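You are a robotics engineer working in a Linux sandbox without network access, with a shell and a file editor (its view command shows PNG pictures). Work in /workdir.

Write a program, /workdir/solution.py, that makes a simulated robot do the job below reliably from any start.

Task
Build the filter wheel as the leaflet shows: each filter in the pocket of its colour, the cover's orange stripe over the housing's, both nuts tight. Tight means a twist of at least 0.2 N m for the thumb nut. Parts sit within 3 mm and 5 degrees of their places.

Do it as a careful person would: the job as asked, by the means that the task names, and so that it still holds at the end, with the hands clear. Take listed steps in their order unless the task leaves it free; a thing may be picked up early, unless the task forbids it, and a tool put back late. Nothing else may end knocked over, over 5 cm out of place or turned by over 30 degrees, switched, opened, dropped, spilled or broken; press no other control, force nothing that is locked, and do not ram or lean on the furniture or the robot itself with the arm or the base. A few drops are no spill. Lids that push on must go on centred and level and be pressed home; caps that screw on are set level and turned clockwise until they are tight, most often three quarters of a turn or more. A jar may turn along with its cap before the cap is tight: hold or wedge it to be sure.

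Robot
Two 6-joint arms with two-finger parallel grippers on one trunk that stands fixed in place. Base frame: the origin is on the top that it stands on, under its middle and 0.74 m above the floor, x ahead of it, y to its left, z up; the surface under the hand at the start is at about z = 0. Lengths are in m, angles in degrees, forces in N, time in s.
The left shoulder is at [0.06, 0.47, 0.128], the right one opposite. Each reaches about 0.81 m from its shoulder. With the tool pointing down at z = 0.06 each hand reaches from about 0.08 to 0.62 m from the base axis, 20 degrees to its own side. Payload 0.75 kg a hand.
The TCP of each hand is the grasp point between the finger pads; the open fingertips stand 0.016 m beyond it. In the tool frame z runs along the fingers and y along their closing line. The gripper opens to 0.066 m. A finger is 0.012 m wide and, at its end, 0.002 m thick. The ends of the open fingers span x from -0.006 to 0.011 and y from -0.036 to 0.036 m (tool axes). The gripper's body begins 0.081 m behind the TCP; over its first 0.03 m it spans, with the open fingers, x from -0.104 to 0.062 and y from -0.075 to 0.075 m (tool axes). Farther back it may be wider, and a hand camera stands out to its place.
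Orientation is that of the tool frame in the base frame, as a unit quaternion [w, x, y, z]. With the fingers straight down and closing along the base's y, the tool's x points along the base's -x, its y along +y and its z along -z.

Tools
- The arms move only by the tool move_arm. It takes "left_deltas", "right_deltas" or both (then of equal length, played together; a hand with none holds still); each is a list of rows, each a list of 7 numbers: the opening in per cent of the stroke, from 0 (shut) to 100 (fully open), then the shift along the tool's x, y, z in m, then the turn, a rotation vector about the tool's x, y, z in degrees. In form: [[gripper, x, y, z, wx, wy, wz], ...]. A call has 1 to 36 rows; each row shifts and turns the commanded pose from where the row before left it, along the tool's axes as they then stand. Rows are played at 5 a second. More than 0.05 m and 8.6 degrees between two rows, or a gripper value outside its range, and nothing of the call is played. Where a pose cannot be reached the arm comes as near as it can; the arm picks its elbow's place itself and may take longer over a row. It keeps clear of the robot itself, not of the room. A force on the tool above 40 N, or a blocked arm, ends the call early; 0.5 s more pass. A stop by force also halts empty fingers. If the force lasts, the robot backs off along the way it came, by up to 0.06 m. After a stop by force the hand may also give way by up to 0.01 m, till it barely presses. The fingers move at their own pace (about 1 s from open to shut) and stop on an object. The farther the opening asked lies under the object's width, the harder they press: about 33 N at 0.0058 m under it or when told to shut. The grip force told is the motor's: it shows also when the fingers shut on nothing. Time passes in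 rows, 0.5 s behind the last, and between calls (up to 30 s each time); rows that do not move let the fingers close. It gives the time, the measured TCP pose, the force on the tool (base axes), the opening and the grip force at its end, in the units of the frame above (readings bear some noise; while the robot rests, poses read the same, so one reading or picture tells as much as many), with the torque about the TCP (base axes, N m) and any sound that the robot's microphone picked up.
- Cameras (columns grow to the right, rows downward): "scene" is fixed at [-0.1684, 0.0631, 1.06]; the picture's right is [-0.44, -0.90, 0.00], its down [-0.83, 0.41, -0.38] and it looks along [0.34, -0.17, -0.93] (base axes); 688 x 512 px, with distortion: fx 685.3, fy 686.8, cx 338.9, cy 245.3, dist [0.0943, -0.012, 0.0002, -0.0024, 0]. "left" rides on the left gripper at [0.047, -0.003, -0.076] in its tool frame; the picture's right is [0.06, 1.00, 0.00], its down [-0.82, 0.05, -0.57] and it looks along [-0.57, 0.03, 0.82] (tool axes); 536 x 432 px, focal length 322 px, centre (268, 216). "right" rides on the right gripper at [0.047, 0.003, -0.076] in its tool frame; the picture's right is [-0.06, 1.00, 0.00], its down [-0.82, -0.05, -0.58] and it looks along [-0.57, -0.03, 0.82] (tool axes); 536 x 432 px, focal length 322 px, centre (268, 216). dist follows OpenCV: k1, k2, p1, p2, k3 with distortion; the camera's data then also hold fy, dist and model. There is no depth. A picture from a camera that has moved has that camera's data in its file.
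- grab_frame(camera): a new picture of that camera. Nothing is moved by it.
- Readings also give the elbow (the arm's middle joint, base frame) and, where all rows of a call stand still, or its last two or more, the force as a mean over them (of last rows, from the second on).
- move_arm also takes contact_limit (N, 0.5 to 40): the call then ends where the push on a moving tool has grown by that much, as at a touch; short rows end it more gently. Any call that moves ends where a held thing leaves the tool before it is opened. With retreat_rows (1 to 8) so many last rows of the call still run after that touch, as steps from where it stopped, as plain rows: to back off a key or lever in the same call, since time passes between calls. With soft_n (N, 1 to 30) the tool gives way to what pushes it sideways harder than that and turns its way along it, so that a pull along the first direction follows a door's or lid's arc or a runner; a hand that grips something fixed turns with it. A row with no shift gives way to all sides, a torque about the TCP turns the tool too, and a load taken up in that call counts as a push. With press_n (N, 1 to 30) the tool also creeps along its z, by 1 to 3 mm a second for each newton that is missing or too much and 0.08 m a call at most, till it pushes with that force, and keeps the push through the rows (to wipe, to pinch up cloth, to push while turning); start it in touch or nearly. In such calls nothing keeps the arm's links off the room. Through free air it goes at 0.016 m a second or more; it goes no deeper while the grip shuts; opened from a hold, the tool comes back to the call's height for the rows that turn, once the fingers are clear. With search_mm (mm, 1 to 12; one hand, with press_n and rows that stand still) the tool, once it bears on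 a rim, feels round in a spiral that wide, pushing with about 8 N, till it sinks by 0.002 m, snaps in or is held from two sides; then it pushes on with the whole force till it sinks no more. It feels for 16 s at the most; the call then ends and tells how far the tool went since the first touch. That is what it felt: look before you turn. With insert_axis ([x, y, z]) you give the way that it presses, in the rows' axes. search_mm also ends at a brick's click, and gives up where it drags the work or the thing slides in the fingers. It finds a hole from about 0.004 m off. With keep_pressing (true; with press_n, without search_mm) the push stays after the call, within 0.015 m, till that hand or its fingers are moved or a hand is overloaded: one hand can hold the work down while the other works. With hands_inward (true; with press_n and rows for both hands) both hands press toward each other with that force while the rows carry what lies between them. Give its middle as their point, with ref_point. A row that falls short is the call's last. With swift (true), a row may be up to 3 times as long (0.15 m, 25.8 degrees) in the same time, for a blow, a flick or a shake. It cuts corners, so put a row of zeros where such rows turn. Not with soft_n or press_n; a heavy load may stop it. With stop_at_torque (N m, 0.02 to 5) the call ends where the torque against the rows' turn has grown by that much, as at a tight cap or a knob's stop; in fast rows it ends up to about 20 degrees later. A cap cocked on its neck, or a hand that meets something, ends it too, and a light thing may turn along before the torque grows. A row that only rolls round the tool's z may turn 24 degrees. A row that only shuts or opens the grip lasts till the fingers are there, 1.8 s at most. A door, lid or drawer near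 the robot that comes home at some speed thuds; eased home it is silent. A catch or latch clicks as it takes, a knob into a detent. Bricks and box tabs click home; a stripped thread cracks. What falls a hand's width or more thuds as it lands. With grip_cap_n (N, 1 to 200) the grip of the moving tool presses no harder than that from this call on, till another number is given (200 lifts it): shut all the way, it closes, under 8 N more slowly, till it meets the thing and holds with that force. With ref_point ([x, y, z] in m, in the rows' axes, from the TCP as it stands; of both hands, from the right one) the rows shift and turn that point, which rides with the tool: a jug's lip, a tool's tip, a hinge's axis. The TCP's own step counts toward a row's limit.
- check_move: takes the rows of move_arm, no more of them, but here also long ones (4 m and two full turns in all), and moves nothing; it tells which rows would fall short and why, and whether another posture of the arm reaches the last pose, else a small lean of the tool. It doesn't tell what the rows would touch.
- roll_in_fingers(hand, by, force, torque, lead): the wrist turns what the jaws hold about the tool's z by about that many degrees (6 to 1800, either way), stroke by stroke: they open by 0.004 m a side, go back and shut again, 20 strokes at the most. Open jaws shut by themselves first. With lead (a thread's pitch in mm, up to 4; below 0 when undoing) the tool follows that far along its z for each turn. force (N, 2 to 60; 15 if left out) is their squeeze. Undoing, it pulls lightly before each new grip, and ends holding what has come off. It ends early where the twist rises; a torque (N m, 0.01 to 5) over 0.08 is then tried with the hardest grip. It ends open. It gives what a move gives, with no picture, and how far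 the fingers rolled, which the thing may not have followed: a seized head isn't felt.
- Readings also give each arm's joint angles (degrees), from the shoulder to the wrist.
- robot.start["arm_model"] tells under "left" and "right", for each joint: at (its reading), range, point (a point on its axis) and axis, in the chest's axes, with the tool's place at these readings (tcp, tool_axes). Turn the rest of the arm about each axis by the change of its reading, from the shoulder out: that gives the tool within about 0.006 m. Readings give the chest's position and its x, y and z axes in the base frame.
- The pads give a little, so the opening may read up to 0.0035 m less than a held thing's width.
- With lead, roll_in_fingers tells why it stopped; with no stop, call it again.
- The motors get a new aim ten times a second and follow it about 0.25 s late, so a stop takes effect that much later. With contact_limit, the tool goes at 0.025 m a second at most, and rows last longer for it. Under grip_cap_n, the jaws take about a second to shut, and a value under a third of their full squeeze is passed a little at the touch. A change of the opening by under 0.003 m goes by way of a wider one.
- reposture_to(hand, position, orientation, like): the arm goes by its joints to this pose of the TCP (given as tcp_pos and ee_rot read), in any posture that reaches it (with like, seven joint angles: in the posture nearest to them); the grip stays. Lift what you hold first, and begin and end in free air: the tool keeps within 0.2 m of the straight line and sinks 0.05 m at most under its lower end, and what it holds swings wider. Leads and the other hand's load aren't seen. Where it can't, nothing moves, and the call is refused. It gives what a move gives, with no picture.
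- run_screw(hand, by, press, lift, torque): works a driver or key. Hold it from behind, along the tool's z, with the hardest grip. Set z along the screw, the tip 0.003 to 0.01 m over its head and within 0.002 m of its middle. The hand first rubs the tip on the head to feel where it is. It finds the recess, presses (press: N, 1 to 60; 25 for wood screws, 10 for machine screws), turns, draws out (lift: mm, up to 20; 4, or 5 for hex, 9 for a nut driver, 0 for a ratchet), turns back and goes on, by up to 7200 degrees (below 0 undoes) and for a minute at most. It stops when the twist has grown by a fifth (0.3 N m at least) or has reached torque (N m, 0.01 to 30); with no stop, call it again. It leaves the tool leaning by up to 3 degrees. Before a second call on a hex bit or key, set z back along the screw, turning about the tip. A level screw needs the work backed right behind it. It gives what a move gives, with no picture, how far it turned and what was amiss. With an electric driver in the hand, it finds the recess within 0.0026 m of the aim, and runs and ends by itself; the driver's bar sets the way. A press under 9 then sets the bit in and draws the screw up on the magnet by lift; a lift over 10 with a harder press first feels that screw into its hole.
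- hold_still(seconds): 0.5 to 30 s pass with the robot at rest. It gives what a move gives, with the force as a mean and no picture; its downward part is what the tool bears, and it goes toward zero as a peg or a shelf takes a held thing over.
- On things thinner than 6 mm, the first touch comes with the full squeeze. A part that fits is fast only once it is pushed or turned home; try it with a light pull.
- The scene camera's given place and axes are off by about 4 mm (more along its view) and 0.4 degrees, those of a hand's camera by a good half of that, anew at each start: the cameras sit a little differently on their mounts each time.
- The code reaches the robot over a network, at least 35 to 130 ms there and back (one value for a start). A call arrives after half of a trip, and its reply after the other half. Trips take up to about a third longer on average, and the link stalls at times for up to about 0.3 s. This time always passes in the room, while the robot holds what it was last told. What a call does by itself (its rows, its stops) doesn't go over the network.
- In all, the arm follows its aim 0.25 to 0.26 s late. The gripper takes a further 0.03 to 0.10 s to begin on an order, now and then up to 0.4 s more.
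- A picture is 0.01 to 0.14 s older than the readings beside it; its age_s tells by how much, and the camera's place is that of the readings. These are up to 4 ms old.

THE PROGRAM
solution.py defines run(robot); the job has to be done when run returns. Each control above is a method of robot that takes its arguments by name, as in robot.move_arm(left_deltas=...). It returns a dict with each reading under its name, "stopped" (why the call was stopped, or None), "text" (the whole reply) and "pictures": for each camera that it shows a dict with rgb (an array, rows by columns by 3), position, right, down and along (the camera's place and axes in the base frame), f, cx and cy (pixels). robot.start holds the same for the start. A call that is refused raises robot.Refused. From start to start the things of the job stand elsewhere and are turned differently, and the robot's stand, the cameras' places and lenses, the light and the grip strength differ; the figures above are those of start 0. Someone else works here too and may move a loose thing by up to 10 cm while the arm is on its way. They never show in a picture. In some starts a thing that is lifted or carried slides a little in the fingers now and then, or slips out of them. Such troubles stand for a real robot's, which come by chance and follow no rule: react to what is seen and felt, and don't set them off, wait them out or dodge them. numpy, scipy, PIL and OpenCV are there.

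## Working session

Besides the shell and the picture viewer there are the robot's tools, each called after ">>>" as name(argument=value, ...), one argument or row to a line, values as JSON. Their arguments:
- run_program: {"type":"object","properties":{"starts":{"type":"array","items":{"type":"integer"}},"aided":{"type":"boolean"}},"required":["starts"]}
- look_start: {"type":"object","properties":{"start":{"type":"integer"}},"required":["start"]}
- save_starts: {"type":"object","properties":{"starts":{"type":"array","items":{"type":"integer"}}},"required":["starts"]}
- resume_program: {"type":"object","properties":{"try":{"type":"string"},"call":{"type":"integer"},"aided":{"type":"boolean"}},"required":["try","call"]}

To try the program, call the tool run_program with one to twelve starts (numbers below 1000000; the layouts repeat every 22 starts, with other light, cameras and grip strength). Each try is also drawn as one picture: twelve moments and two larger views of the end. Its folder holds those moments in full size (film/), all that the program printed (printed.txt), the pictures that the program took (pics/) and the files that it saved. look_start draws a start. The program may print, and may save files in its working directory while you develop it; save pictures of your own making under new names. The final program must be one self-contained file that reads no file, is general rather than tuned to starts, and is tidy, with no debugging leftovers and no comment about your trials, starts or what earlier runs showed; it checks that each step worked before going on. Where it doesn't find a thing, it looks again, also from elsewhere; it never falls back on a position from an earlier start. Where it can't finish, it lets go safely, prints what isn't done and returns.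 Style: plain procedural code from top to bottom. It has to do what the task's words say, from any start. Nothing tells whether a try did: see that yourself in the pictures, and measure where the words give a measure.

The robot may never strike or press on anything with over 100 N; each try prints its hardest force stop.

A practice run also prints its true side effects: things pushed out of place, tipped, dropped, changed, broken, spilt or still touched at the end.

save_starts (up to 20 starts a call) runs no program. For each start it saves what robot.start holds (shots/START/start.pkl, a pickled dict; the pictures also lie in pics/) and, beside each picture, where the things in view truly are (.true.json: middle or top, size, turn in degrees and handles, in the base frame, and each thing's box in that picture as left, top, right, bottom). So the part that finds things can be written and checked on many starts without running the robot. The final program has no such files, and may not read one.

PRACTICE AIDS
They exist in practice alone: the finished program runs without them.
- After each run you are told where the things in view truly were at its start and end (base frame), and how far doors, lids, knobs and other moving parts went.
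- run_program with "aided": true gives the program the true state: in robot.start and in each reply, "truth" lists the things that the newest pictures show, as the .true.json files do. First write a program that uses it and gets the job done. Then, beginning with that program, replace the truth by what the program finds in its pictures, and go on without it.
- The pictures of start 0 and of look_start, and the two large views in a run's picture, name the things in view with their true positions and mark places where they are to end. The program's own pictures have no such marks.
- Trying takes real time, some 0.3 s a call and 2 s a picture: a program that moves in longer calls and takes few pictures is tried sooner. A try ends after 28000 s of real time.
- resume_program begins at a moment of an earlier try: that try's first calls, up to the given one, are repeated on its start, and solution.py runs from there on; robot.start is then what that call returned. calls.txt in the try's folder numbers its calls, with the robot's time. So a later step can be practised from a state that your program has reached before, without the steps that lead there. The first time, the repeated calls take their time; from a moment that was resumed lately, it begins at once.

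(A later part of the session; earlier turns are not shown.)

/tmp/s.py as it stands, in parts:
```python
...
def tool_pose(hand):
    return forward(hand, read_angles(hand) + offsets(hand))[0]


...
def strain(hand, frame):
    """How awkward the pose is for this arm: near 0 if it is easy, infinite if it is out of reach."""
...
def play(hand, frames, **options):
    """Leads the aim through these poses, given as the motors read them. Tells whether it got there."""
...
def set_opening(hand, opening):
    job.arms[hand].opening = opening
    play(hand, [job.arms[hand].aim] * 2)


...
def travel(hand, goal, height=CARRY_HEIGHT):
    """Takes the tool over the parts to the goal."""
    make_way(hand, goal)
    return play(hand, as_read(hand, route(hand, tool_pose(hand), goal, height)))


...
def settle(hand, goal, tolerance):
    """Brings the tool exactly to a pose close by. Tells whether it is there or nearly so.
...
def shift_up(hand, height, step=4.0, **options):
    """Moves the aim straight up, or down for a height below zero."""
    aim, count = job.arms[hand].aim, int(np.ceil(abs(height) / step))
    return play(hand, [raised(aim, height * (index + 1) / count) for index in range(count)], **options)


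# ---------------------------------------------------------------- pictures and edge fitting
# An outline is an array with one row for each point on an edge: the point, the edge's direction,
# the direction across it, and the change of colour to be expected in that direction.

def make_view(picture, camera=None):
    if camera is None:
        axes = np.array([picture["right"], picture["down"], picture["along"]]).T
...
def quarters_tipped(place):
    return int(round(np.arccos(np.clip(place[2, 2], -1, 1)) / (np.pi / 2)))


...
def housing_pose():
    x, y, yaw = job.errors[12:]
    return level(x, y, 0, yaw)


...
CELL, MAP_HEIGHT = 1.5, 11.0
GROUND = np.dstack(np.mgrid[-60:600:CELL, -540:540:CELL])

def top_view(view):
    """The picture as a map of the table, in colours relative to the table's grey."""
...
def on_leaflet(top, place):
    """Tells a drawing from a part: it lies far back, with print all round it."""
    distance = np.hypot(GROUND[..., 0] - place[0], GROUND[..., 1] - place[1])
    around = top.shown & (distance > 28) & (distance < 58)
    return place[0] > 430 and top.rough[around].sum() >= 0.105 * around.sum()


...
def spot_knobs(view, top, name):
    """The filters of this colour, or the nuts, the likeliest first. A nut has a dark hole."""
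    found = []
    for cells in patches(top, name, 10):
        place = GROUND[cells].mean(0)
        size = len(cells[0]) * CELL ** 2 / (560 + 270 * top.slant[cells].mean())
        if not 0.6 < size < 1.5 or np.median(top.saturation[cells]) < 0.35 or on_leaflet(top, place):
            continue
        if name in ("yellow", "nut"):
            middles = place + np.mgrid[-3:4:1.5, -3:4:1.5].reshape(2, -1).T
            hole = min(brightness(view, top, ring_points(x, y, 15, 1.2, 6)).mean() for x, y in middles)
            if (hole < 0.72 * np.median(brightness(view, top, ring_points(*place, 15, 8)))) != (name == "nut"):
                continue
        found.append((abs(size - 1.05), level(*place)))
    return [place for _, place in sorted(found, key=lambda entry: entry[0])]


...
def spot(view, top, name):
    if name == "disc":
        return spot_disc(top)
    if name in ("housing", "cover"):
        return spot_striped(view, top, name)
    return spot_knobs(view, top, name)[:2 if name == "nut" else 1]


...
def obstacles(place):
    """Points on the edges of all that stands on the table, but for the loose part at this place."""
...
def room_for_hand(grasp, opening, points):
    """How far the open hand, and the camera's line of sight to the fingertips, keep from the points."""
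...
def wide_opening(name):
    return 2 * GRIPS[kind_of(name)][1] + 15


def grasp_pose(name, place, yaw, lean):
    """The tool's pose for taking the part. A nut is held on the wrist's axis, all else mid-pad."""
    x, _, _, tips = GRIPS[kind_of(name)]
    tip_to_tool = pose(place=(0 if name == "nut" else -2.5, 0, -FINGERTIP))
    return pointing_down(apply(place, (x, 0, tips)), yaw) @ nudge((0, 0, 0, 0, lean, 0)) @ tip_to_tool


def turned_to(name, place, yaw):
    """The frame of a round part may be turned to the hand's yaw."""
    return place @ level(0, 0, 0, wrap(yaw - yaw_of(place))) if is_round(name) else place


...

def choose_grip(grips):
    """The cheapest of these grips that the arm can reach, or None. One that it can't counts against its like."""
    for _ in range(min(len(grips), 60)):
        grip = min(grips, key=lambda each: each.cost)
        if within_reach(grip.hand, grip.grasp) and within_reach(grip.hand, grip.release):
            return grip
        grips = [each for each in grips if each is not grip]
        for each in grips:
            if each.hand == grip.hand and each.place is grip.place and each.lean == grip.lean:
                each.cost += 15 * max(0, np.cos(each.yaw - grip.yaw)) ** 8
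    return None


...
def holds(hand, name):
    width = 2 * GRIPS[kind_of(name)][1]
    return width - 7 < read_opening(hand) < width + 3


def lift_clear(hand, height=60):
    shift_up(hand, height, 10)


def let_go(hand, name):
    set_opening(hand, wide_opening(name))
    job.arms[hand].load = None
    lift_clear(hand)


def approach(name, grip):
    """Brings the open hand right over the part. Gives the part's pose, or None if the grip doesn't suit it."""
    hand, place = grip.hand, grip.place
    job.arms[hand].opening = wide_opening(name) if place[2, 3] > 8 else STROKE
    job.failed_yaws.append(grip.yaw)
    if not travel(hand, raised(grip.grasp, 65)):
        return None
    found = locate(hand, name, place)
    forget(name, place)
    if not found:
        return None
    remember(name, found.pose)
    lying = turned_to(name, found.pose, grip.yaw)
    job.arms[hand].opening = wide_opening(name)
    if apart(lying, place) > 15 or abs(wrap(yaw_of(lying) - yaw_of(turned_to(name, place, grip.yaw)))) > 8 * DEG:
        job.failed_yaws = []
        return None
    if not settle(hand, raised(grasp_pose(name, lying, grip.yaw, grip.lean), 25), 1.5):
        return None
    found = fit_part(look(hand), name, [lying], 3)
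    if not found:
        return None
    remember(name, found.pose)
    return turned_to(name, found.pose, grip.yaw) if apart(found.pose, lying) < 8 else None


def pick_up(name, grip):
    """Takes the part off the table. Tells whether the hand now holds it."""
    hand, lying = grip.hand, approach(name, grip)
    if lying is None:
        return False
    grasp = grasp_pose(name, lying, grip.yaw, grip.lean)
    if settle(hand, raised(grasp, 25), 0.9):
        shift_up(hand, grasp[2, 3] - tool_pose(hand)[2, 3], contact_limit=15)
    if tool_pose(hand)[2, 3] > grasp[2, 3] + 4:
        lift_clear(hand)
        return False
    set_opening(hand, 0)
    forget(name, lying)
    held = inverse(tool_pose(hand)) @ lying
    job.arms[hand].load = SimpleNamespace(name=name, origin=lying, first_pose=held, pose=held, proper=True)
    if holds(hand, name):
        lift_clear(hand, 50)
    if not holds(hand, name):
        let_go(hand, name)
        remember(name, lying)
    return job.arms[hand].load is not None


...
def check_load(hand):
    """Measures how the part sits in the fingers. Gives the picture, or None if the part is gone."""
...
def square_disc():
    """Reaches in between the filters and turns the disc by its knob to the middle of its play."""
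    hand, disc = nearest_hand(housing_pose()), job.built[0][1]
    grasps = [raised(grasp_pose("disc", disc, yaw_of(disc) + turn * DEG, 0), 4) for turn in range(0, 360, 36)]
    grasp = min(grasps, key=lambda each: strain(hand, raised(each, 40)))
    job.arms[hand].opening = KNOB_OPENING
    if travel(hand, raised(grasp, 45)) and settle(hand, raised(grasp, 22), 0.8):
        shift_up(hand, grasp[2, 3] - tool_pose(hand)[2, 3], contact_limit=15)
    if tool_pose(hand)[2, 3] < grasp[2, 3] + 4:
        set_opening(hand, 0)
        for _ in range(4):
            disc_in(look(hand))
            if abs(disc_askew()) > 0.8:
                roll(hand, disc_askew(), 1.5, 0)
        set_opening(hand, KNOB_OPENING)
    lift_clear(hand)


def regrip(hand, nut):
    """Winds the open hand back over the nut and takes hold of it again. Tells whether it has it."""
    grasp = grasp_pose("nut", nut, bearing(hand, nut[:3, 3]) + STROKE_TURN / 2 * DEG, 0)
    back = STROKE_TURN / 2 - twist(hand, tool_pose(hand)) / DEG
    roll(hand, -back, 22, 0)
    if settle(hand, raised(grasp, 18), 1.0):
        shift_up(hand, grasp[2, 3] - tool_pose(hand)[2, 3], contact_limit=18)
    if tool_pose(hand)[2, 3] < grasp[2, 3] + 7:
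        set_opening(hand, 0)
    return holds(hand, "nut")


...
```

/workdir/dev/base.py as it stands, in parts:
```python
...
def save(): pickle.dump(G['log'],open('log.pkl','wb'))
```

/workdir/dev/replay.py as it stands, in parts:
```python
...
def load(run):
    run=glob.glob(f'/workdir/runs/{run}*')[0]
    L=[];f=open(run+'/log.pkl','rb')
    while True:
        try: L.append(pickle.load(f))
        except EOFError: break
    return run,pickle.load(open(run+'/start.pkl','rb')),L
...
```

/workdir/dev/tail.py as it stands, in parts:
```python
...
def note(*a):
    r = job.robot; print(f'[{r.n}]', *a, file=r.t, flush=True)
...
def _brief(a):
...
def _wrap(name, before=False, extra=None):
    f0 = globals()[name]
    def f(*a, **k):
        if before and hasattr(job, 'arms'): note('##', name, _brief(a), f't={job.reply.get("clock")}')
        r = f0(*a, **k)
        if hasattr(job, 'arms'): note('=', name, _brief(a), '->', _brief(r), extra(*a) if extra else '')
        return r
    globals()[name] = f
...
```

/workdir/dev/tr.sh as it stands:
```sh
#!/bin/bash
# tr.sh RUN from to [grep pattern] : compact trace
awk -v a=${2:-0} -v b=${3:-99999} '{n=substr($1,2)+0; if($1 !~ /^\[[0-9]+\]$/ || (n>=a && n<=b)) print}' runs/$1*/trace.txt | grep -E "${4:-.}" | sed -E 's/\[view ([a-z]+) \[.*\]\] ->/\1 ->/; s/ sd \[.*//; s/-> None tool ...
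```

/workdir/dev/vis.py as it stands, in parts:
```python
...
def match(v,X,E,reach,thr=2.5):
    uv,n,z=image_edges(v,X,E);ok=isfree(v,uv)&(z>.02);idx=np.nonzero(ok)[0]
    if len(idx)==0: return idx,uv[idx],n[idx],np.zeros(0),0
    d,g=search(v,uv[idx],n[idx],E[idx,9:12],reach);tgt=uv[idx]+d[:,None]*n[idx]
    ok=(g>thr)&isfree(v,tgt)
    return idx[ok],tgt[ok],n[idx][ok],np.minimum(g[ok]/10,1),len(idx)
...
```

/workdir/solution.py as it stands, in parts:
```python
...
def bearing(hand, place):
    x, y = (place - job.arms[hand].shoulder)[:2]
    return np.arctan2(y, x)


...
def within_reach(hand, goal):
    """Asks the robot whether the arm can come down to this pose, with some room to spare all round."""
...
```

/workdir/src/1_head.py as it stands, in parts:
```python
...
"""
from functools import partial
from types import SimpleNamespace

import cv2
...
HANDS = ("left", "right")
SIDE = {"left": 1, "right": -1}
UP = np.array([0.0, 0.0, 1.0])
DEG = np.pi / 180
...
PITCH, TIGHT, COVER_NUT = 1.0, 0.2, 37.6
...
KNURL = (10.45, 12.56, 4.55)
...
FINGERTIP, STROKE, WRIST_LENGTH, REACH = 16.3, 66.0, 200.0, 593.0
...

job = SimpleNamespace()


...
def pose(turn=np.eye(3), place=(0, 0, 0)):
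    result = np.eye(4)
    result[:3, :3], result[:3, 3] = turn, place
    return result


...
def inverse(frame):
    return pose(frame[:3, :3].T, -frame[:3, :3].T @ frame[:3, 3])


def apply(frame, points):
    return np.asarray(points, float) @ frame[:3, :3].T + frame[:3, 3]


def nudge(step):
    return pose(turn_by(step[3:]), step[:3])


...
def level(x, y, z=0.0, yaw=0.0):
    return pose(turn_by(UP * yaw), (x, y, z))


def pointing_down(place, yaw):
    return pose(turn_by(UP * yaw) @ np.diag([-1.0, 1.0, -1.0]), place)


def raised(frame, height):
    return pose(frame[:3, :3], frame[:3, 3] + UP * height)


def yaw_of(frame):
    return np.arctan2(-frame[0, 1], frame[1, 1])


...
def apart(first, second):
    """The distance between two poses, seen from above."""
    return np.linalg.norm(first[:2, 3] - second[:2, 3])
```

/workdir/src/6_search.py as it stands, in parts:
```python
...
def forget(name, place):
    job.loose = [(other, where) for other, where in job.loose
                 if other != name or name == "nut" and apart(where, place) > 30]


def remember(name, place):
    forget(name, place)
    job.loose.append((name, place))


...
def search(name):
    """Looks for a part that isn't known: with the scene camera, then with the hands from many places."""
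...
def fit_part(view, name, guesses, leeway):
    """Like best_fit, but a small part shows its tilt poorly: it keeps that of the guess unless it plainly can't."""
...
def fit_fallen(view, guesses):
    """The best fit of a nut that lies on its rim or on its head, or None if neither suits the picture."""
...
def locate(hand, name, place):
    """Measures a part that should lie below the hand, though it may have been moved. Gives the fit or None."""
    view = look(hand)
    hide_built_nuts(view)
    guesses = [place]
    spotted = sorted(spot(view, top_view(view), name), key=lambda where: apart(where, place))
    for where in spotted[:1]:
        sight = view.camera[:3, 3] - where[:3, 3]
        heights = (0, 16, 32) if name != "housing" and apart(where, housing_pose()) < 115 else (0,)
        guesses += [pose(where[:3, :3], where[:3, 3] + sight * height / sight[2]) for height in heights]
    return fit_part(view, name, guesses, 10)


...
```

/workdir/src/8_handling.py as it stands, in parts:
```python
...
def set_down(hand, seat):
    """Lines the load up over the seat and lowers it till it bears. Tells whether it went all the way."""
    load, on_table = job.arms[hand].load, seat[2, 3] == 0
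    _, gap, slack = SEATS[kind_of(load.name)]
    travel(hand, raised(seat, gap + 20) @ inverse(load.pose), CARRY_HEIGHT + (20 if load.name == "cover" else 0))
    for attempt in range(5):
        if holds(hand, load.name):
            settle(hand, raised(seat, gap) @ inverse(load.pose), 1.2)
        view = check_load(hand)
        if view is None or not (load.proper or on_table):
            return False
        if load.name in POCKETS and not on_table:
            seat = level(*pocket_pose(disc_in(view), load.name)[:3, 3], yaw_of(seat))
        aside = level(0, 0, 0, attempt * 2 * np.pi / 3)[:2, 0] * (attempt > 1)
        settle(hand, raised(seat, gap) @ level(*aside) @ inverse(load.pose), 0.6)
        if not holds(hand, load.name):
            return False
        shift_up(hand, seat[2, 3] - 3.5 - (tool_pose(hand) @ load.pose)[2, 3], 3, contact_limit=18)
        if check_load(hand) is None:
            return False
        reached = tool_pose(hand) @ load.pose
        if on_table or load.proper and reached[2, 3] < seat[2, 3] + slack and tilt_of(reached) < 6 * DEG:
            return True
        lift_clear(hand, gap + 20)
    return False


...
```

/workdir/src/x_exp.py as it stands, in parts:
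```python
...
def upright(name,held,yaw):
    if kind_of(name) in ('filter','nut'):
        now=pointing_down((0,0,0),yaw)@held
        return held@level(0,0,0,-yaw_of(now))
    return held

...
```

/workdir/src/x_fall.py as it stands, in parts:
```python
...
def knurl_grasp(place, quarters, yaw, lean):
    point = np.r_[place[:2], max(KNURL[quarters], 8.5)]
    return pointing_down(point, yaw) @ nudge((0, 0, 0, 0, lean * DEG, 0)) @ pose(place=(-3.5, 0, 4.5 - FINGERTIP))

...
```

```bash
cd /workdir; python - <<'E'
def sub(path, old, new):
    s = open(path).read(); assert s.count(old) == 1, (path, old, s.count(old)); open(path, 'w').write(s.replace(old, new))
sub('src/5_find.py', "-540:540:CELL", "-579:579:CELL")
sub('src/5_find.py', '''    """The filters of this colour, or the nuts, the likeliest first. A nut has a dark hole."""''',
 '''    """The filters of this colour, or the nuts, the likeliest first.

    A nut differs from the yellow filter by its dark hole. Once only nuts are left, one on its rim counts too.
    """''')
sub('src/5_find.py', """        if not 0.6 < size < 1.5 or np.median(top.saturation[cells]) < 0.35 or on_leaflet(top, place):
            continue
        if name in ("yellow", "nut"):
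""", """        any_pose = set(job.wanted) == {"nut"} and apart(level(*place), housing_pose()) > 95
        smallest = 0.3 if any_pose else 0.6
        if not smallest < size < 1.5 or np.median(top.saturation[cells]) < 0.35 or on_leaflet(top, place):
            continue
        if name in ("yellow", "nut") and not any_pose:
""")
sub('src/6_search.py', """    return fit_part(view, name, guesses, 10)
""", """    upright = fit_part(view, name, guesses, 10)
    fallen = fit_fallen(view, guesses) if name == "nut" else None
    return fallen if fallen and (not upright or fallen.share > upright.share - 0.25) else upright
""")
sub('src/2_arm.py', '''    return play(hand, [raised(aim, height * (index + 1) / count) for index in range(count)], **options)
''', '''    return play(hand, [raised(aim, height * (index + 1) / count) for index in range(count)], **options)


def descend(hand, goal, gap, tolerance, contact_limit=15):
    """Lines the tool up above the goal and lowers it. Gives by how much it stays too high."""
    if settle(hand, raised(goal, gap), tolerance):
        shift_up(hand, goal[2, 3] - tool_pose(hand)[2, 3], contact_limit=contact_limit)
    return tool_pose(hand)[2, 3] - goal[2, 3]
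''')
sub('src/8_handling.py', """    grasp = grasp_pose(name, lying, grip.yaw, grip.lean)
    if settle(hand, raised(grasp, 25), 0.9):
        shift_up(hand, grasp[2, 3] - tool_pose(hand)[2, 3], contact_limit=15)
    if tool_pose(hand)[2, 3] > grasp[2, 3] + 4:
""", """    if descend(hand, grasp_pose(name, lying, grip.yaw, grip.lean), 25, 0.9) > 4:
""")
sub('src/8_handling.py', """    if travel(hand, raised(grasp, 45)) and settle(hand, raised(grasp, 22), 0.8):
        shift_up(hand, grasp[2, 3] - tool_pose(hand)[2, 3], contact_limit=15)
    if tool_pose(hand)[2, 3] < grasp[2, 3] + 4:
""", """    if travel(hand, raised(grasp, 45)) and descend(hand, grasp, 22, 0.8) < 4:
""")
sub('src/8_handling.py', """    if settle(hand, raised(grasp, 18), 1.0):
        shift_up(hand, grasp[2, 3] - tool_pose(hand)[2, 3], contact_limit=18)
    if tool_pose(hand)[2, 3] < grasp[2, 3] + 7:
""", """    if descend(hand, grasp, 18, 1.0, contact_limit=18) < 7:
""")
sub('src/8_handling.py', """    remember(name, found.pose)
    lying = turned_to(name, found.pose, grip.yaw)
""", """    remember(name, found.pose)
    if quarters_tipped(found.pose):
        stand_up(found.pose)
        return None
    lying = turned_to(name, found.pose, grip.yaw)
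""")
sub('src/8_handling.py', """def approach(name, grip):""", '''def stand_up(place):
    """Turns a fallen nut a quarter toward upright. How it then lies is for the next look to tell."""
    grip = choose_grip(righting_grips(place))
    forget("nut", place)
    job.failed_yaws = []
    if grip is None:
        return
    hand = grip.hand
    job.arms[hand].opening = wide_opening("nut")
    if travel(hand, raised(grip.grasp, 45)) and descend(hand, grip.grasp, 25, 1.2) < 4:
        set_opening(hand, 0)
        lift_clear(hand, 50)
    if holds(hand, "nut"):
        travel(hand, raised(grip.release, 45))
        settle(hand, raised(grip.release, 25), 1.5)
        shift_up(hand, grip.release[2, 3] - 1 - tool_pose(hand)[2, 3], 3, contact_limit=15)
        remember("nut", grip.seat)
    let_go(hand, "nut")


def approach(name, grip):''')
sub('src/7_grips.py', """def choose_grip(grips):""", '''def knurl_grasp(below, quarters, flip, lean):
    """The tool's pose for holding a tipped nut across its knurl, from the level frame below the nut."""
    middle = pointing_down(below[:3, 3] + UP * max(KNURL[quarters], 8.5), yaw_of(below) + flip * DEG)
    return middle @ nudge((0, 0, 0, 0, lean * DEG, 0)) @ pose(place=(-3.5, 0, 4.5 - FINGERTIP))


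def awkwardness(hand, grasp, points):
    return 4 * max(0, 12 - room_for_hand(grasp, wide_opening("nut"), points)) + strain(hand, raised(grasp, 45))


def righting_grips(place):
    """The ways to turn a fallen nut toward upright, each with its cost.

    The hand takes the nut leaning one way and puts it down in the open leaning the other way.
    Where it has no room to lean, it only carries the nut there.
    """
    quarters, points, grips = quarters_tipped(place), obstacles(place), []
    x, y, z = apply(place, UP * KNURL[0])
    yaws = [yaw_of(place)] if quarters == 1 else np.arange(0, 360, 30) * DEG
    for hand, (flip, before, after) in product(HANDS, RIGHTING_LEANS):
        ways = []
        for (far, aside), yaw in product(CLEARINGS, range(0, 360, 45)):
            seat = level(far, aside * SIDE[hand], 0, yaw * DEG)
            release = knurl_grasp(seat, quarters - (before != after), flip, after)
            cost = awkwardness(hand, release, points) + min(awkwardness(hand, knurl_grasp(seat, 1, 0, 40), points), 50)
            ways.append((cost + 30 * (before == after), seat, release))
        cost, seat, release = min(ways, key=lambda way: way[0])
        for yaw in yaws:
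            grasp = knurl_grasp(level(x, y, COVER_NUT * (z > 28), yaw), quarters, flip, before)
            grips.append(SimpleNamespace(cost=cost + awkwardness(hand, grasp, points), hand=hand, yaw=yaw, lean=before,
                                         place=place, seat=seat, grasp=grasp, release=release))
    return [grip for grip in grips if grip.cost < np.inf]


def choose_grip(grips):''')
sub('src/1_head.py', "from functools import partial\n", "from functools import partial\nfrom itertools import product\n")
sub('src/1_head.py', """
job = SimpleNamespace()""", """# For standing a fallen nut up: the hand's yaw against the nut with its lean before and after, and open places.
RIGHTING_LEANS = ((0, 40, -45), (180, -45, 40), (0, 0, 0), (180, 0, 0))
CLEARINGS = ((350, 400), (310, 290))

job = SimpleNamespace()""")
E
cat src/[0-9]_*.py > /tmp/s.py; cat > dev/fallen_test3.py <<'E'
import pickle, numpy as np, glob
exec(open('/tmp/s.py').read())
job.wanted = ['nut']; job.errors = np.zeros(15); job.errors[12:14] = 271, 20
for tag in ('rim', 'head'):
    print(tag, [[p[:2, 3].round().tolist() for p in spot(v, top_view(v), 'nut') if p[1, 3] > 280] for v in pickle.load(open(f'runs/032_start8/{tag}.pkl', 'rb'))])
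f = open('runs/031_start602214/log.pkl', 'rb'); L = []
while True:
    try: L.append(pickle.load(f))
    except EOFError: break
out = []
for i, (name, kw, r) in enumerate(L):
    if i >= 346 and name == 'grab_frame':
        v = make_view(r['pictures'][kw['camera']]); s = [p[:2, 3].round().tolist() for p in spot_knobs(v, top_view(v), 'nut')]
        out.append(f"{kw['camera'][0]}{s or ''}")
print(*out)
n = 0
for p in glob.glob('dev/nutviews/*.pkl'):
    for v, guesses, up, h in pickle.load(open(p, 'rb')):
        v.image = np.float32(v.image); job.errors[12:14] = h[:2, 3]; t = top_view(v)
        job.wanted = ['nut']; a = spot_knobs(v, t, 'nut'); job.wanted = ['x']; b = spot_knobs(v, t, 'nut')
        extra = [q[:2, 3].round().tolist() for q in a if all(apart(q, w) > 5 for w in b)]
        if extra: print(p[-11:-4], extra, end='; ')
E
python dev/fallen_test3.py
```

```text
rim [[[326.0, 311.0]], [[324.0, 312.0]], [[324.0, 313.0]], [[325.0, 310.0]], [[323.0, 311.0]], [[326.0, 310.0]], []]
head [[[323.0, 310.0]], [[324.0, 308.0]], [[325.0, 309.0]], [[326.0, 313.0]], [], [[323.0, 311.0]], []]
s[[357.0, -46.0]] l l l[[432.0, 523.0]] l l l r r r r r r l[[358.0, -81.0]] l[[358.0, -134.0]] l l[[427.0, 529.0]] l l r r r r r r
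art3317 [[77.0, 189.0]]; art3319 [[70.0, 152.0]]; art2217 [[75.0, 189.0]]; art2213 [[90.0, 183.0]]; art3312 [[79.0, 257.0]]; art2219 [[70.0, 153.0]]; t555555 [[101.0, 257.0]]; t555555 [[101.0, 256.0]]; t555555 [[72.0, 175.0]]; art2212 [[69.0, 253.0]]; 
```

```bash
cd /workdir; cat > src/x_drop.py <<'E'

_rng = np.random.default_rng()
_left = {2: 2, 1: 2}
def carry_over(hand, grasp, release):
    job.arms[hand].opening = wide_opening("nut")
    travel(hand, raised(grasp, 45)); descend(hand, grasp, 25, 1.2); set_opening(hand, 0); lift_clear(hand, 50)
    travel(hand, raised(release, 45)); settle(hand, raised(release, 25), 1.5)
    shift_up(hand, release[2, 3] - 1 - tool_pose(hand)[2, 3], 3, contact_limit=15)
    let_go(hand, "nut")

_set_down1 = set_down
def set_down(hand, seat):
    load, n = job.arms[hand].load, job.wanted.count("nut")
    if load.name != "nut" or seat[2, 3] == 0 or not _left[n]:
        return _set_down1(hand, seat)
    _left[n] -= 1
    mode = _rng.choice(["rim", "head", "drop"])
    points = obstacles(None)
    if mode == "drop":
        p = np.array([_rng.uniform(150, 380), _rng.uniform(200, 300) * SIDE[hand], 95])
        g = pointing_down(p, bearing(hand, p) + _rng.uniform(-2, 2)) @ nudge((0, 0, 0, 0, _rng.uniform(-.7, .7), 0))
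        travel(hand, g); job.arms[hand].opening = 40; a = _rng.uniform(0, 7)
        play(hand, [level(12 * k * np.cos(a), 12 * k * np.sin(a)) @ job.arms[hand].aim for k in (1, 2, 3)])
        print('drop', p.round(), end='; '); note('TEST drop', p)
        return False
    via = max((level(x, y * SIDE[hand]) for x, y in ((340, 390), (300, 280), (260, 360))), key=lambda w: np.linalg.norm(points[:, :2] - w[:2, 3], axis=1).min())
    via = level(*via[:2, 3], 0, bearing(hand, via[:3, 3]))
    _set_down1(hand, via); let_go(hand, "nut")
    if mode == "head":
        carry_over(hand, knurl_grasp(via, 0, 0, -45), knurl_grasp(via, 1, 0, 40))
    q = 1 + (mode == "head")
    for _ in range(400):
        goal = level(_rng.uniform(40, 480), _rng.uniform(-100, 540) * SIDE[hand], 0, _rng.uniform(0, 7))
        r = knurl_grasp(goal, q, 0, 40)
        if awkwardness(hand, r, points) < 3 and abs(goal[1, 3]) + 2 * (450 - goal[0, 3]) > 250 and within_reach(hand, r): break
    carry_over(hand, knurl_grasp(via, q - 1, 0, -45), r)
    print(mode, goal[:2, 3].round(), end='; '); note('TEST', mode, _brief(goal))
    job.arms[hand].load = load
    return False
_wrap('stand_up', True); _wrap('fit_fallen'); _wrap('locate')
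E
cat > dev/build_x.sh <<'E'
cd /workdir/src; cat [0-9]_*.py ../dev/tail.py $1 > ../solution.py; python -m py_compile ../solution.py && wc -l ../solution.py
E
bash dev/build_x.sh x_drop.py
```

```text
1670 ../solution.py
```

>>> run_program(
  starts=[1,4,8,13],
  aided=true,
)

```text
start 1: the program ran to its end; ended at 1395 s after 713 calls; force stops 0; side effects: none; picture: runs/033_start1/film.png
truly, at the start (base frame, m): filter disc middle [0.32, 0.191, 0.012], turned -100.0 degrees; red filter middle [0.127, -0.357, 0.009], turned -92.0 degrees; yellow filter middle [0.32, -0.442, 0.009], turned -1.0 degrees; green filter middle [0.246, 0.323, 0.009], turned -158.0 degrees; blue filter middle [0.161, -0.208, 0.009], turned -87.0 degrees; purple filter middle [0.036, 0.191, 0.009], turned 64.0 degrees; clear cover middle [0.326, -0.265, 0.011], turned 6.0 degrees; thumb nut middle [0.168, 0.005, 0.008], turned 16.0 degrees; thumb nut middle [0.186, 0.053, 0.008], turned -4.0 degrees
truly, at the end (base frame, m): filter disc middle [0.275, -0.03, 0.023], turned -90.0 degrees; red filter middle [0.317, -0.03, 0.023], turned -153.0 degrees; yellow filter middle [0.288, -0.07, 0.023], turned -84.0 degrees; green filter middle [0.241, -0.055, 0.023], turned 99.0 degrees; blue filter middle [0.241, -0.006, 0.023], turned -9.0 degrees; purple filter middle [0.288, 0.009, 0.023], turned -40.0 degrees; clear cover middle [0.274, -0.029, 0.043], turned -90.0 degrees; thumb nut middle [0.335, -0.09, 0.045], turned -120.0 degrees; thumb nut middle [0.215, 0.03, 0.045], turned -52.0 degrees
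rim [ 379. -222.]; rim [ 328. -268.]; head [238. 201.]; head [278. 101.]; The filter wheel is built.
calls 713 clock 1394.7 cpu 60.6

start 4: the program ran to its end; ended at 453 s after 213 calls; force stops 0; side effects: none; picture: runs/033_start4/film.png
truly, at the start (base frame, m): filter disc middle [0.215, 0.21, 0.012], turned -46.0 degrees; red filter middle [0.336, 0.243, 0.009], turned -86.0 degrees; yellow filter middle [0.104, 0.037, 0.009], turned 18.0 degrees; green filter middle [0.205, 0.417, 0.009], turned -114.0 degrees; blue filter middle [0.182, -0.16, 0.009], turned 119.0 degrees; purple filter middle [0.247, 0.355, 0.009], turned 43.0 degrees; clear cover middle [0.37, -0.203, 0.011], turned -91.0 degrees; thumb nut middle [0.379, 0.36, 0.008], turned 115.0 degrees; thumb nut middle [0.421, 0.29, 0.008], turned 138.0 degrees; leaflet middle [0.621, 0.154, 0.133], turned -105.0 degrees
truly, at the end (base frame, m): filter disc middle [0.275, 0.07, 0.023], turned -86.0 degrees; red filter middle [0.317, 0.073, 0.023], turned -39.0 degrees; yellow filter middle [0.29, 0.031, 0.023], turned 30.0 degrees; green filter middle [0.243, 0.062, 0.029], turned 96.0 degrees; blue filter middle [0.182, -0.16, 0.009], turned 119.0 degrees; purple filter middle [0.247, 0.355, 0.009], turned 43.0 degrees; clear cover middle [0.37, -0.203, 0.011], turned -91.0 degrees; thumb nut middle [0.379, 0.36, 0.008], turned 115.0 degrees; thumb nut middle [0.421, 0.29, 0.008], turned 138.0 degrees; leaflet middle [0.621, 0.154, 0.133], turned -105.0 degrees
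Not finished: the green filter is nowhere to be seen. Not yet in place: green, blue, purple, cover, nut, nut.
calls 213 clock 452.5 cpu 30.0

start 8: the program ran to its end; ended at 888 s after 626 calls; force stops 0; side effects: none; picture: runs/033_start8/film.png
truly, at the start (base frame, m): filter disc middle [0.3, 0.182, 0.012], turned -122.0 degrees; red filter middle [0.236, -0.342, 0.009], turned -40.0 degrees; yellow filter middle [0.055, -0.175, 0.009], turned -117.0 degrees; green filter middle [0.02, 0.099, 0.009], turned -169.0 degrees; blue filter middle [0.277, -0.272, 0.009], turned 140.0 degrees; purple filter middle [0.416, 0.007, 0.009], turned 156.0 degrees; clear cover middle [0.401, -0.192, 0.011], turned 0.0 degrees; thumb nut middle [0.082, 0.018, 0.008], turned -149.0 degrees; thumb nut middle [0.327, 0.309, 0.008], turned -37.0 degrees; leaflet middle [0.619, 0.066, 0.133], turned -93.0 degrees
truly, at the end (base frame, m): filter disc middle [0.275, 0.02, 0.023], turned -90.0 degrees; red filter middle [0.317, 0.02, 0.023], turned -82.0 degrees; yellow filter middle [0.288, -0.02, 0.023], turned 173.0 degrees; green filter middle [0.241, -0.005, 0.023], turned -4.0 degrees; blue filter middle [0.241, 0.045, 0.023], turned -115.0 degrees; purple filter middle [0.288, 0.059, 0.023], turned -66.0 degrees; clear cover middle [0.274, 0.02, 0.043], turned -90.0 degrees; thumb nut middle [0.335, -0.04, 0.045], turned -59.0 degrees; thumb nut middle [0.134, -0.527, 0.008], turned -64.0 degrees
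drop [ 165. -284.   95.]; rim [ 345. -339.]; Not finished: the nut lies where no hand can take it. Not yet in place: nut.
calls 626 clock 888.0 cpu 66.8

start 13: the program ran to its end; ended at 1296 s after 632 calls; force stops 0; side effects: none; picture: runs/033_start13/film.png
truly, at the start (base frame, m): filter disc middle [0.289, 0.195, 0.012], turned 55.0 degrees; red filter middle [0.285, -0.335, 0.009], turned -85.0 degrees; yellow filter middle [0.111, -0.204, 0.009], turned 58.0 degrees; green filter middle [0.398, 0.33, 0.009], turned -126.0 degrees; blue filter middle [0.094, -0.107, 0.009], turned 121.0 degrees; purple filter middle [0.245, -0.213, 0.009], turned 146.0 degrees; clear cover middle [0.368, -0.176, 0.011], turned -1.0 degrees; thumb nut middle [0.08, 0.181, 0.008], turned 25.0 degrees; thumb nut middle [0.162, 0.255, 0.008], turned -160.0 degrees; leaflet middle [0.579, 0.006, 0.133], turned -95.0 degrees
truly, at the end (base frame, m): filter disc middle [0.225, 0.02, 0.023], turned -90.0 degrees; red filter middle [0.267, 0.02, 0.023], turned -116.0 degrees; yellow filter middle [0.238, -0.02, 0.023], turned -95.0 degrees; green filter middle [0.191, -0.005, 0.023], turned 110.0 degrees; blue filter middle [0.191, 0.045, 0.023], turned -174.0 degrees; purple filter middle [0.238, 0.06, 0.023], turned 173.0 degrees; clear cover middle [0.225, 0.021, 0.043], turned -90.0 degrees; thumb nut middle [0.285, -0.04, 0.045], turned -103.0 degrees; thumb nut middle [0.165, 0.08, 0.045], turned 178.0 degrees
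rim [132. 351.]; head [390. 485.]; rim [306. 488.]; rim [324. 323.]; The filter wheel is built.
calls 632 clock 1295.8 cpu 66.6
```

```bash
cd /workdir; cp solution_029.py solution.py; n=$(grep '## install \[green' runs/033_start4/trace.txt | head -1 | sed -E 's/^\[([0-9]+)\].*/\1/'); W=170 dev/tr.sh 033_start4 $((n+6)) $((n+48)) | grep -v within_reach | head -36; echo; grep -E 'TEST|stand_up|locate \[.* nut' runs/033_start8/trace.txt | cut -c1-150 | tail -9
```

```text
[128] settle left True calls 4 goal [208.51 414.16 49.58] miss [0.48 0.12 0.74] [-0.01 -0.06 -0.03]
[129] fit_part [view green [<206.2 415.0 0.3 y-20.0 t0.3>] 3] -> fit<206.1 414.8 0.0 y-20.0 t0.4> n=140 s=0.95 
[133] settle left True calls 4 goal [208.38 413.91 49.35] miss [ 0.5 -0.77 -0.19] [-0.07 -0.03 -0.03]
[134] shift_up [left -25.19] -> True tool<208.7 413.3 24.3 y-19.4 t0.2> op=42.5 F=[0.5, -0.3, 5.4] Tz=0.07
[135] set_opening [left 0] tool<208.3 413.5 23.4 y-19.4 t0.3> op=26.8 F=[-2.0, 0.2, 5.0] Tz=0.03
[136] shift_up [left 50 10] -> True tool<204.9 414.6 68.3 y-20.2 t1.3> op=26.8 F=[0.1, -0.5, -6.9] Tz=-0.07 held=[ 2.36 0.44 23.33] part<202.3 415.9 45.0 y-20.8 t0.6>
[136] pick_up [green grip(left cost=0.2 yaw=340 lean=0 from=<205.7 412.4 0.0 y-0.0 t0.0> seat=<243.0 39.2 13.8 y-140.5 t0.3>)] -> True 
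[142] settle left True calls 5 goal [240.58 37.74 57.12] miss [ 0.23 0.45 -0.36] [0.15 0.15 0.32]
[143] fit_part [view green [<243.5 39.0 34.2 y-140.8 t0.4>] 3] -> fit<242.9 39.0 29.6 y-140.8 t0.2> n=104 s=0.93 
[143] check_load [left] -> view tool<241.0 37.5 57.5 y-140.2 t1.1> op=26.8 F=[0.7, -1.7, 3.8] Tz=-0.03 held=[ 1.84 0.07 27.89] part<242.9 39.0 29.6 y-140.8 t0.2>
[143] fit disc_in n=147 share=0.97 at [275.13 64.95 12.36] yaw=3.4 tilt=0.4 moved [-0.31 -0.91 1.01] [-0.24 0.03 -0.09]
[149] > move_arm stopped in row 6 (left hand): the held thing left the tool; the commanded pose is now the measured one | clock: 277.0 / stopped in row 6 (left hand): the
[149] settle left False calls 6 goal [240.91 36.83 62.82] miss [1.79 1.18 1.04] [-0.02 0.17 -0.05]
[149] set_down [left <243.0 39.2 13.8 y-140.5 t0.3>] -> False 
[149] ## put_back [left] t=277.0
[150] set_opening [left 42.20] tool<243.6 37.2 61.9 y-139.9 t1.2> op=41.5 F=[0.1, 0.5, -1.2] Tz=-0.01 held=[ 1.84 0.07 27.89] part<245.5 38.7 34.1 y-140.6 t0.3>
[151] shift_up [left 60 10] -> True tool<243.6 36.7 114.2 y-140.6 t1.3> op=41.5 F=[0.6, -1.2, -6.5] Tz=0.0
[151] put_back [left] -> None 
[154] survey [view] -> None [[blue <183.1 -165.1 0.0 y-0.0 t0.0>] [purple <248.1 349.7 0.0 y-0.0 t0.0>] [cover <370.7 -208.4 0.0 y-1.0 t0.0>] [nut <379.7 355.4 0.0 y-0.0 
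[156] survey [view] -> None [[blue <183.1 -165.1 0.0 y-0.0 t0.0>] [cover <370.7 -208.4 0.0 y-1.0 t0.0>] [nut <379.7 355.4 0.0 y-0.0 t0.0>] [nut <421.0 285.5 0.0 y-0.0 t0.
[158] survey [view] -> None [[blue <183.1 -165.1 0.0 y-0.0 t0.0>] [cover <370.7 -208.4 0.0 y-1.0 t0.0>] [purple <247.5 350.3 0.0 y-0.0 t0.0>] [nut <422.3 288.9 0.0 y-0.0 
[160] survey [view] -> None [[blue <183.1 -165.1 0.0 y-0.0 t0.0>] [cover <370.7 -208.4 0.0 y-1.0 t0.0>] [purple <247.5 350.3 0.0 y-0.0 t0.0>] [nut <421.8 286.8 0.0 y-0.0 
[162] survey [view] -> None [[blue <183.1 -165.1 0.0 y-0.0 t0.0>] [cover <370.7 -208.4 0.0 y-1.0 t0.0>] [purple <249.2 350.9 0.0 y-0.0 t0.0>] [nut <381.0 356.9 0.0 y-0.0 
[165] survey [view] -> None [[blue <183.1 -165.1 0.0 y-0.0 t0.0>] [cover <370.7 -208.4 0.0 y-1.0 t0.0>] [purple <249.2 350.9 0.0 y-0.0 t0.0>] [nut <381.0 356.9 0.0 y-0.0 
[167] survey [view] -> None [[cover <370.7 -208.4 0.0 y-1.0 t0.0>] [purple <249.2 350.9 0.0 y-0.0 t0.0>] [nut <381.0 356.9 0.0 y-0.0 t0.0>] [nut <423.0 286.9 0.0 y-0.0 t0

[226] = locate [left nut <324.7 310.7 0.0 y-0.0 t0.0>] -> fit<324.1 310.9 -0.1 y0.0 t0.3> n=100 s=0.88 
[251] = locate [right nut <110.0 -45.0 0.0 y-0.0 t0.0>] -> fit<109.3 -44.8 0.3 y0.0 t0.2> n=88 s=0.79 
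[263] TEST drop [ 164.56 -284.23   95.  ]
[273] = locate [right nut <77.2 18.4 0.0 y-0.0 t0.0>] -> fit<77.2 19.0 1.4 y0.0 t0.2> n=100 s=0.93 
[302] TEST rim <345.3 -338.6 0.0 y37.5 t0.0>
[311] = locate [right nut <342.9 -335.5 0.0 y-0.0 t0.0>] -> fit<335.9 -341.2 10.9 y37.3 t90.0> n=120 s=0.86 
[311] ## stand_up [<335.9 -341.2 10.9 y37.3 t90.0>] t=594.1
[326] = stand_up [<335.9 -341.2 10.9 y37.3 t90.0>] -> None 
[330] = locate [right nut <310.0 -290.0 0.0 y45.0 t0.0>] -> fit<312.1 -290.2 0.9 y45.0 t0.2> n=90 s=0.80 
```

```bash
cd /workdir; python - <<'E'
import pickle, numpy as np
from PIL import Image
f = open('runs/033_start4/log.pkl', 'rb'); L = []
while True:
    try: L.append(pickle.load(f))
    except EOFError: break
ims = [(i + 1, kw['camera'], r['pictures'][kw['camera']]['rgb']) for i, (name, kw, r) in enumerate(L) if i >= 140 and name == 'grab_frame']
print([(a, b) for a, b, _ in ims][:5])
sheet = Image.new('RGB', (1400, 432))
sheet.paste(Image.fromarray(ims[0][2]), (0, 0)); sheet.paste(Image.fromarray(ims[2][2]), (536, 0))
sheet.paste(Image.fromarray(ims[1][2]).crop((230, 130, 370, 290)).resize((328, 375), Image.BICUBIC), (1072, 0))
sheet.save('view/a.png')
E
grep -hE 'check_load' runs/0{27,28,30,31,33}_*/trace.txt | sed -E 's/.*held=\[ *(\S+) +(\S+) +(\S+) *\].*/\3/' | awk '{print int($1)}' | sort -n | uniq -c | tr '\n' ' '
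```

```text
[(143, 'left'), (154, 'scene'), (156, 'left'), (158, 'left'), (160, 'left')]
      2 13       2 14       1 15       4 17      14 18      21 19      60 20     146 21     139 22     184 23     240 24     259 25     120 26      84 27      46 28      19 29      10 30       4 31       5 32       3 33       2 34 
```

View /workdir/view/a.png

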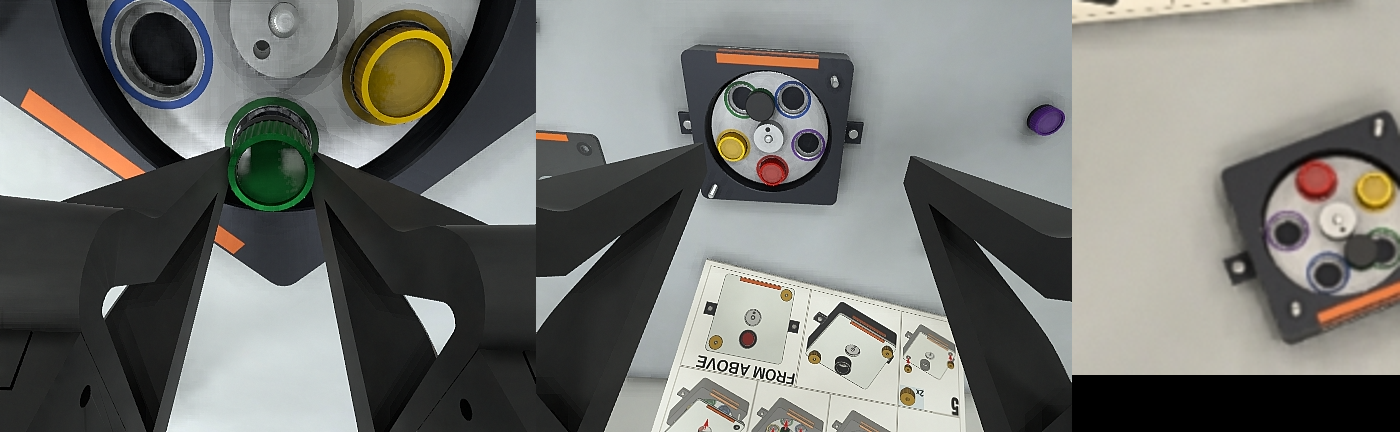

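```bash
cd /workdir; cat > dev/slides.py <<'E'
import glob, re, collections
N = collections.Counter(); calls = []
for d in sorted(glob.glob('/workdir/runs/0[23][0-9]_*')):
    try: lines = open(d + '/trace.txt').read().split('\n')
    except FileNotFoundError: continue
    name, z0, out, seq = None, None, [], []
    for l in lines:
        m = re.match(r'\[(\d+)\] ## install \[(\w+)', l)
        if m: name = m[2]
        m = re.match(r'\[(\d+)\] = shift_up \[\w+ 50 10\].*held=\[ *(\S+) +(\S+) +([-\d.]+)', l)
        if m: z0, n0, seq = float(m[4]), int(m[1]), []; N[name] += 1
        m = re.match(r'\[(\d+)\] = check_load.*-> (\w+).*held=\[ *(\S+) +(\S+) +([-\d.]+)', l)
        if m and z0: seq.append((int(m[1]) - n0, round(float(m[5]) - z0, 1)))
        m = re.match(r'\[(\d+)\] = set_down .*-> (\w+)', l)
        if m and z0:
            if name not in ('disc', 'cover'): calls.append(int(m[1]) - n0)
            if name not in ('disc', 'cover') and seq and max(s[1] for s in seq) > 2.5: out.append(f'{name}{seq}{m[2][0]}')
            z0 = None
    if out: print(d.split('/')[-1].replace('_start', ':'), *out)
import numpy as np
print(N, np.percentile(calls, (10, 50, 90, 99)))
E
python dev/slides.py | tr -d ' ' | cut -c1-170
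```

```text
020:1101red[(4,4.7),(8,4.8)]Tgreen[(4,3.6),(7,3.9)]T
020:1106nut[(6,2.1),(10,4.9)]T
020:1107yellow[(5,2.9),(10,3.2)]T
023:1109blue[(5,3.2),(11,3.5)]T
023:1116purple[(4,0.4),(15,3.9)]Tnut[(4,0.6),(9,4.0)]T
026:1121yellow[(4,2.5),(7,2.9)]T
027:2204blue[(4,3.9),(7,3.9)]T
027:2205yellow[(4,2.9),(7,2.6),(10,3.0),(17,2.6),(21,3.1),(28,2.6),(31,3.1),(36,5.0),(39,5.6),(46,7.6)]Fyellow[(5,4.1),(11,3.7),(14,4.1),(20,3.7),(23,4.2),(26,3.9)]T
027:2206yellow[(4,-0.6),(8,3.6)]T
027:2207nut[(6,2.9),(13,2.6)]T
027:2210yellow[(4,-0.7),(13,-0.4),(16,-0.8),(19,-0.4),(22,-0.9),(25,-0.4),(30,-0.9),(37,0.8),(40,0.5),(43,4.2)]Fyellow[(4,-0.4),(8,0.0),(12,-0.5),(16,-0.1),(19,-0.6),(23,
028:2205nut[(3,3.2),(6,3.1)]T
028:2210red[(5,7.0),(13,7.4)]Tgreen[(5,3.4),(8,3.7)]T
028:2213red[(3,2.7),(11,2.8)]Tyellow[(4,3.3),(13,5.5)]Tblue[(4,5.7),(14,5.8)]T
030:3312purple[(3,3.1),(6,3.2)]T
030:3313blue[(3,-0.1),(11,4.0),(16,4.1),(19,4.2)]Tnut[(5,3.8),(13,3.4),(18,4.8),(26,5.9)]T
030:3316red[(3,3.2),(8,3.5)]T
030:3319purple[(4,0.1),(15,2.8),(18,2.9),(23,5.7)]T
030:3321yellow[(5,3.1),(9,3.2)]Tblue[(6,-0.2),(13,4.0)]T
031:718281blue[(4,7.0),(11,6.3)]T
033:1blue[(6,4.0),(12,4.1)]Tpurple[(8,2.7)]Fnut[(5,3.4),(14,4.8)]T
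033:4green[(7,4.6)]F
033:8nut[(4,1.3),(10,4.6)]Tnut[(5,4.5),(9,4.2)]Tnut[(6,0.9),(14,2.7)]T
Counter({'nut':188,'yellow':97,'disc':79,'cover':79,'blue':78,'red':77,'green':76,'purple':74})[7.9.20.49.]
```

```bash
cd /workdir; cat > dev/inserts.py <<'E'
import glob, re, numpy as np
rows = []; first = []
for d in sorted(glob.glob('/workdir/runs/02[678]_*') + glob.glob('/workdir/runs/03[013]_*')):
    lines = open(d + '/trace.txt').read().split('\n'); name = miss = None; pend = None; held = False; k = 0
    for l in lines:
        m = re.match(r'\[(\d+)\] ## install \[(\w+) <\S+ \S+ (\S+)', l)
        if m: name, z = m[2], float(m[3])
        if ' 50 10]' in l: held, k = True, 0
        m = re.search(r'settle \w+ \w+ calls (\d+) .*miss \[ *(\S+) +(\S+) +', l)
        if m:
            miss, calls = np.hypot(float(m[2]), float(m[3])), int(m[1])
            if held and k < 2: first.append((k, calls)); k += 1
        if re.search(r'= shift_up \[\w+ -\S+ 3\]', l): pend = miss
        m = re.search(r'= check_load.*part<\S+ \S+ (\S+)', l)
        if m and pend is not None:
            if float(m[1]) > 8: rows.append((name if name in ('disc', 'cover', 'nut') else 'filter', pend, float(m[1]) - z))
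            pend = None
        if '= set_down' in l: held = False
for kind, slack in (('filter', 2.7), ('nut', 5), ('disc', 2.5), ('cover', 4)):
    r = np.array([x[1:] for x in rows if x[0] == kind]); s = ''
    for a, b in ((0, .3), (.3, .6), (.6, .9), (.9, 1.3), (1.3, 9)):
        k = (r[:, 0] >= a) & (r[:, 0] < b); s += f' | {a}-{b}: {(r[k, 1] < slack).sum()}/{k.sum()}'
    print(kind, s)
for k in (0, 1): print(k, np.bincount([c for j, c in first if j == k]))
E
python dev/inserts.py
```

```text
filter  | 0-0.3: 71/105 | 0.3-0.6: 162/263 | 0.6-0.9: 40/61 | 0.9-1.3: 6/7 | 1.3-9: 1/2
nut  | 0-0.3: 26/31 | 0.3-0.6: 65/70 | 0.6-0.9: 19/22 | 0.9-1.3: 1/3 | 1.3-9: 1/1
disc  | 0-0.3: 15/17 | 0.3-0.6: 33/33 | 0.6-0.9: 8/8 | 0.9-1.3: 2/2 | 1.3-9: 0/0
cover  | 0-0.3: 9/11 | 0.3-0.6: 33/39 | 0.6-0.9: 12/12 | 0.9-1.3: 1/2 | 1.3-9: 0/1
0 [  0 133 276 110  50  13   4   2   1]
1 [  0 194  87  86  66  61  52  23  10   9]
```

```bash
cd /workdir; python - <<'E'
def sub(path, old, new):
    s = open(path).read(); assert s.count(old) == 1, (path, old, s.count(old)); open(path, 'w').write(s.replace(old, new))
sub('src/8_handling.py', """        settle(hand, raised(seat, gap) @ level(*aside) @ inverse(load.pose), 0.6)
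""", """        sliding = load.pose[2, 3] > load.first_pose[2, 3] + 2.5  # then it is better set down soon than exactly
        settle(hand, raised(seat, gap) @ level(*aside) @ inverse(load.pose), 1.1 if sliding else 0.6)
""")
E
for r in 1 13; do grep -E 'TEST|## stand_up|passed its|stopped' runs/033_start$r/trace.txt | sed -E 's/ t=[0-9.]+//; s/## stand_up//; s/> move_arm stopped in//' | cut -c1-52 | tr '\n' ' '; echo; done; bash dev/build_x.sh x_drop.py
```

```text
[274] TEST rim <378.7 -222.0 0.0 y-83.3 t0.0> [283]  [<372.0 -210.6 11.0 y-83.2 t90.0>] [336] TEST rim <327.6 -267.9 0.0 y-72.2 t0.0> [441]     row 27 (right hand): the torque grew by th [468]     row 9 (left hand): the held thing left the [493] TEST head <237.9 200.7 0.0 y43.9 t0.0> [549] TEST head <278.3 101.2 0.0 y37.3 t0.0> [558]  [<298.3 282.8 11.9 y-37.4 t89.0>] [661]     row 29 (left hand): the torque grew by the [691]     row 5 (left hand): the torque grew by the  
[244] TEST rim <131.6 350.6 0.0 y-41.7 t0.0> [260]     row 7 (left hand): the held thing left the [285] TEST head <389.5 485.2 0.0 y63.6 t0.0> [294]  [<63.4 256.7 13.0 y0.2 t0.3>] [312]  [<306.4 292.1 8.9 y-45.9 t89.7>] [410]     row 27 (right hand): the torque grew by th [428]  [<124.9 356.9 8.6 y-41.4 t89.7>] [473] TEST rim <305.8 488.3 0.0 y-66.7 t0.0> [482]  [<302.7 497.9 7.0 y-67.3 t89.9>] [527] TEST rim <324.4 323.4 0.0 y52.9 t0.0> [536]  [<316.5 318.7 8.6 y52.4 t89.6>] [625]     row 25 (left hand): the torque grew by the 
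1671 ../solution.py
```

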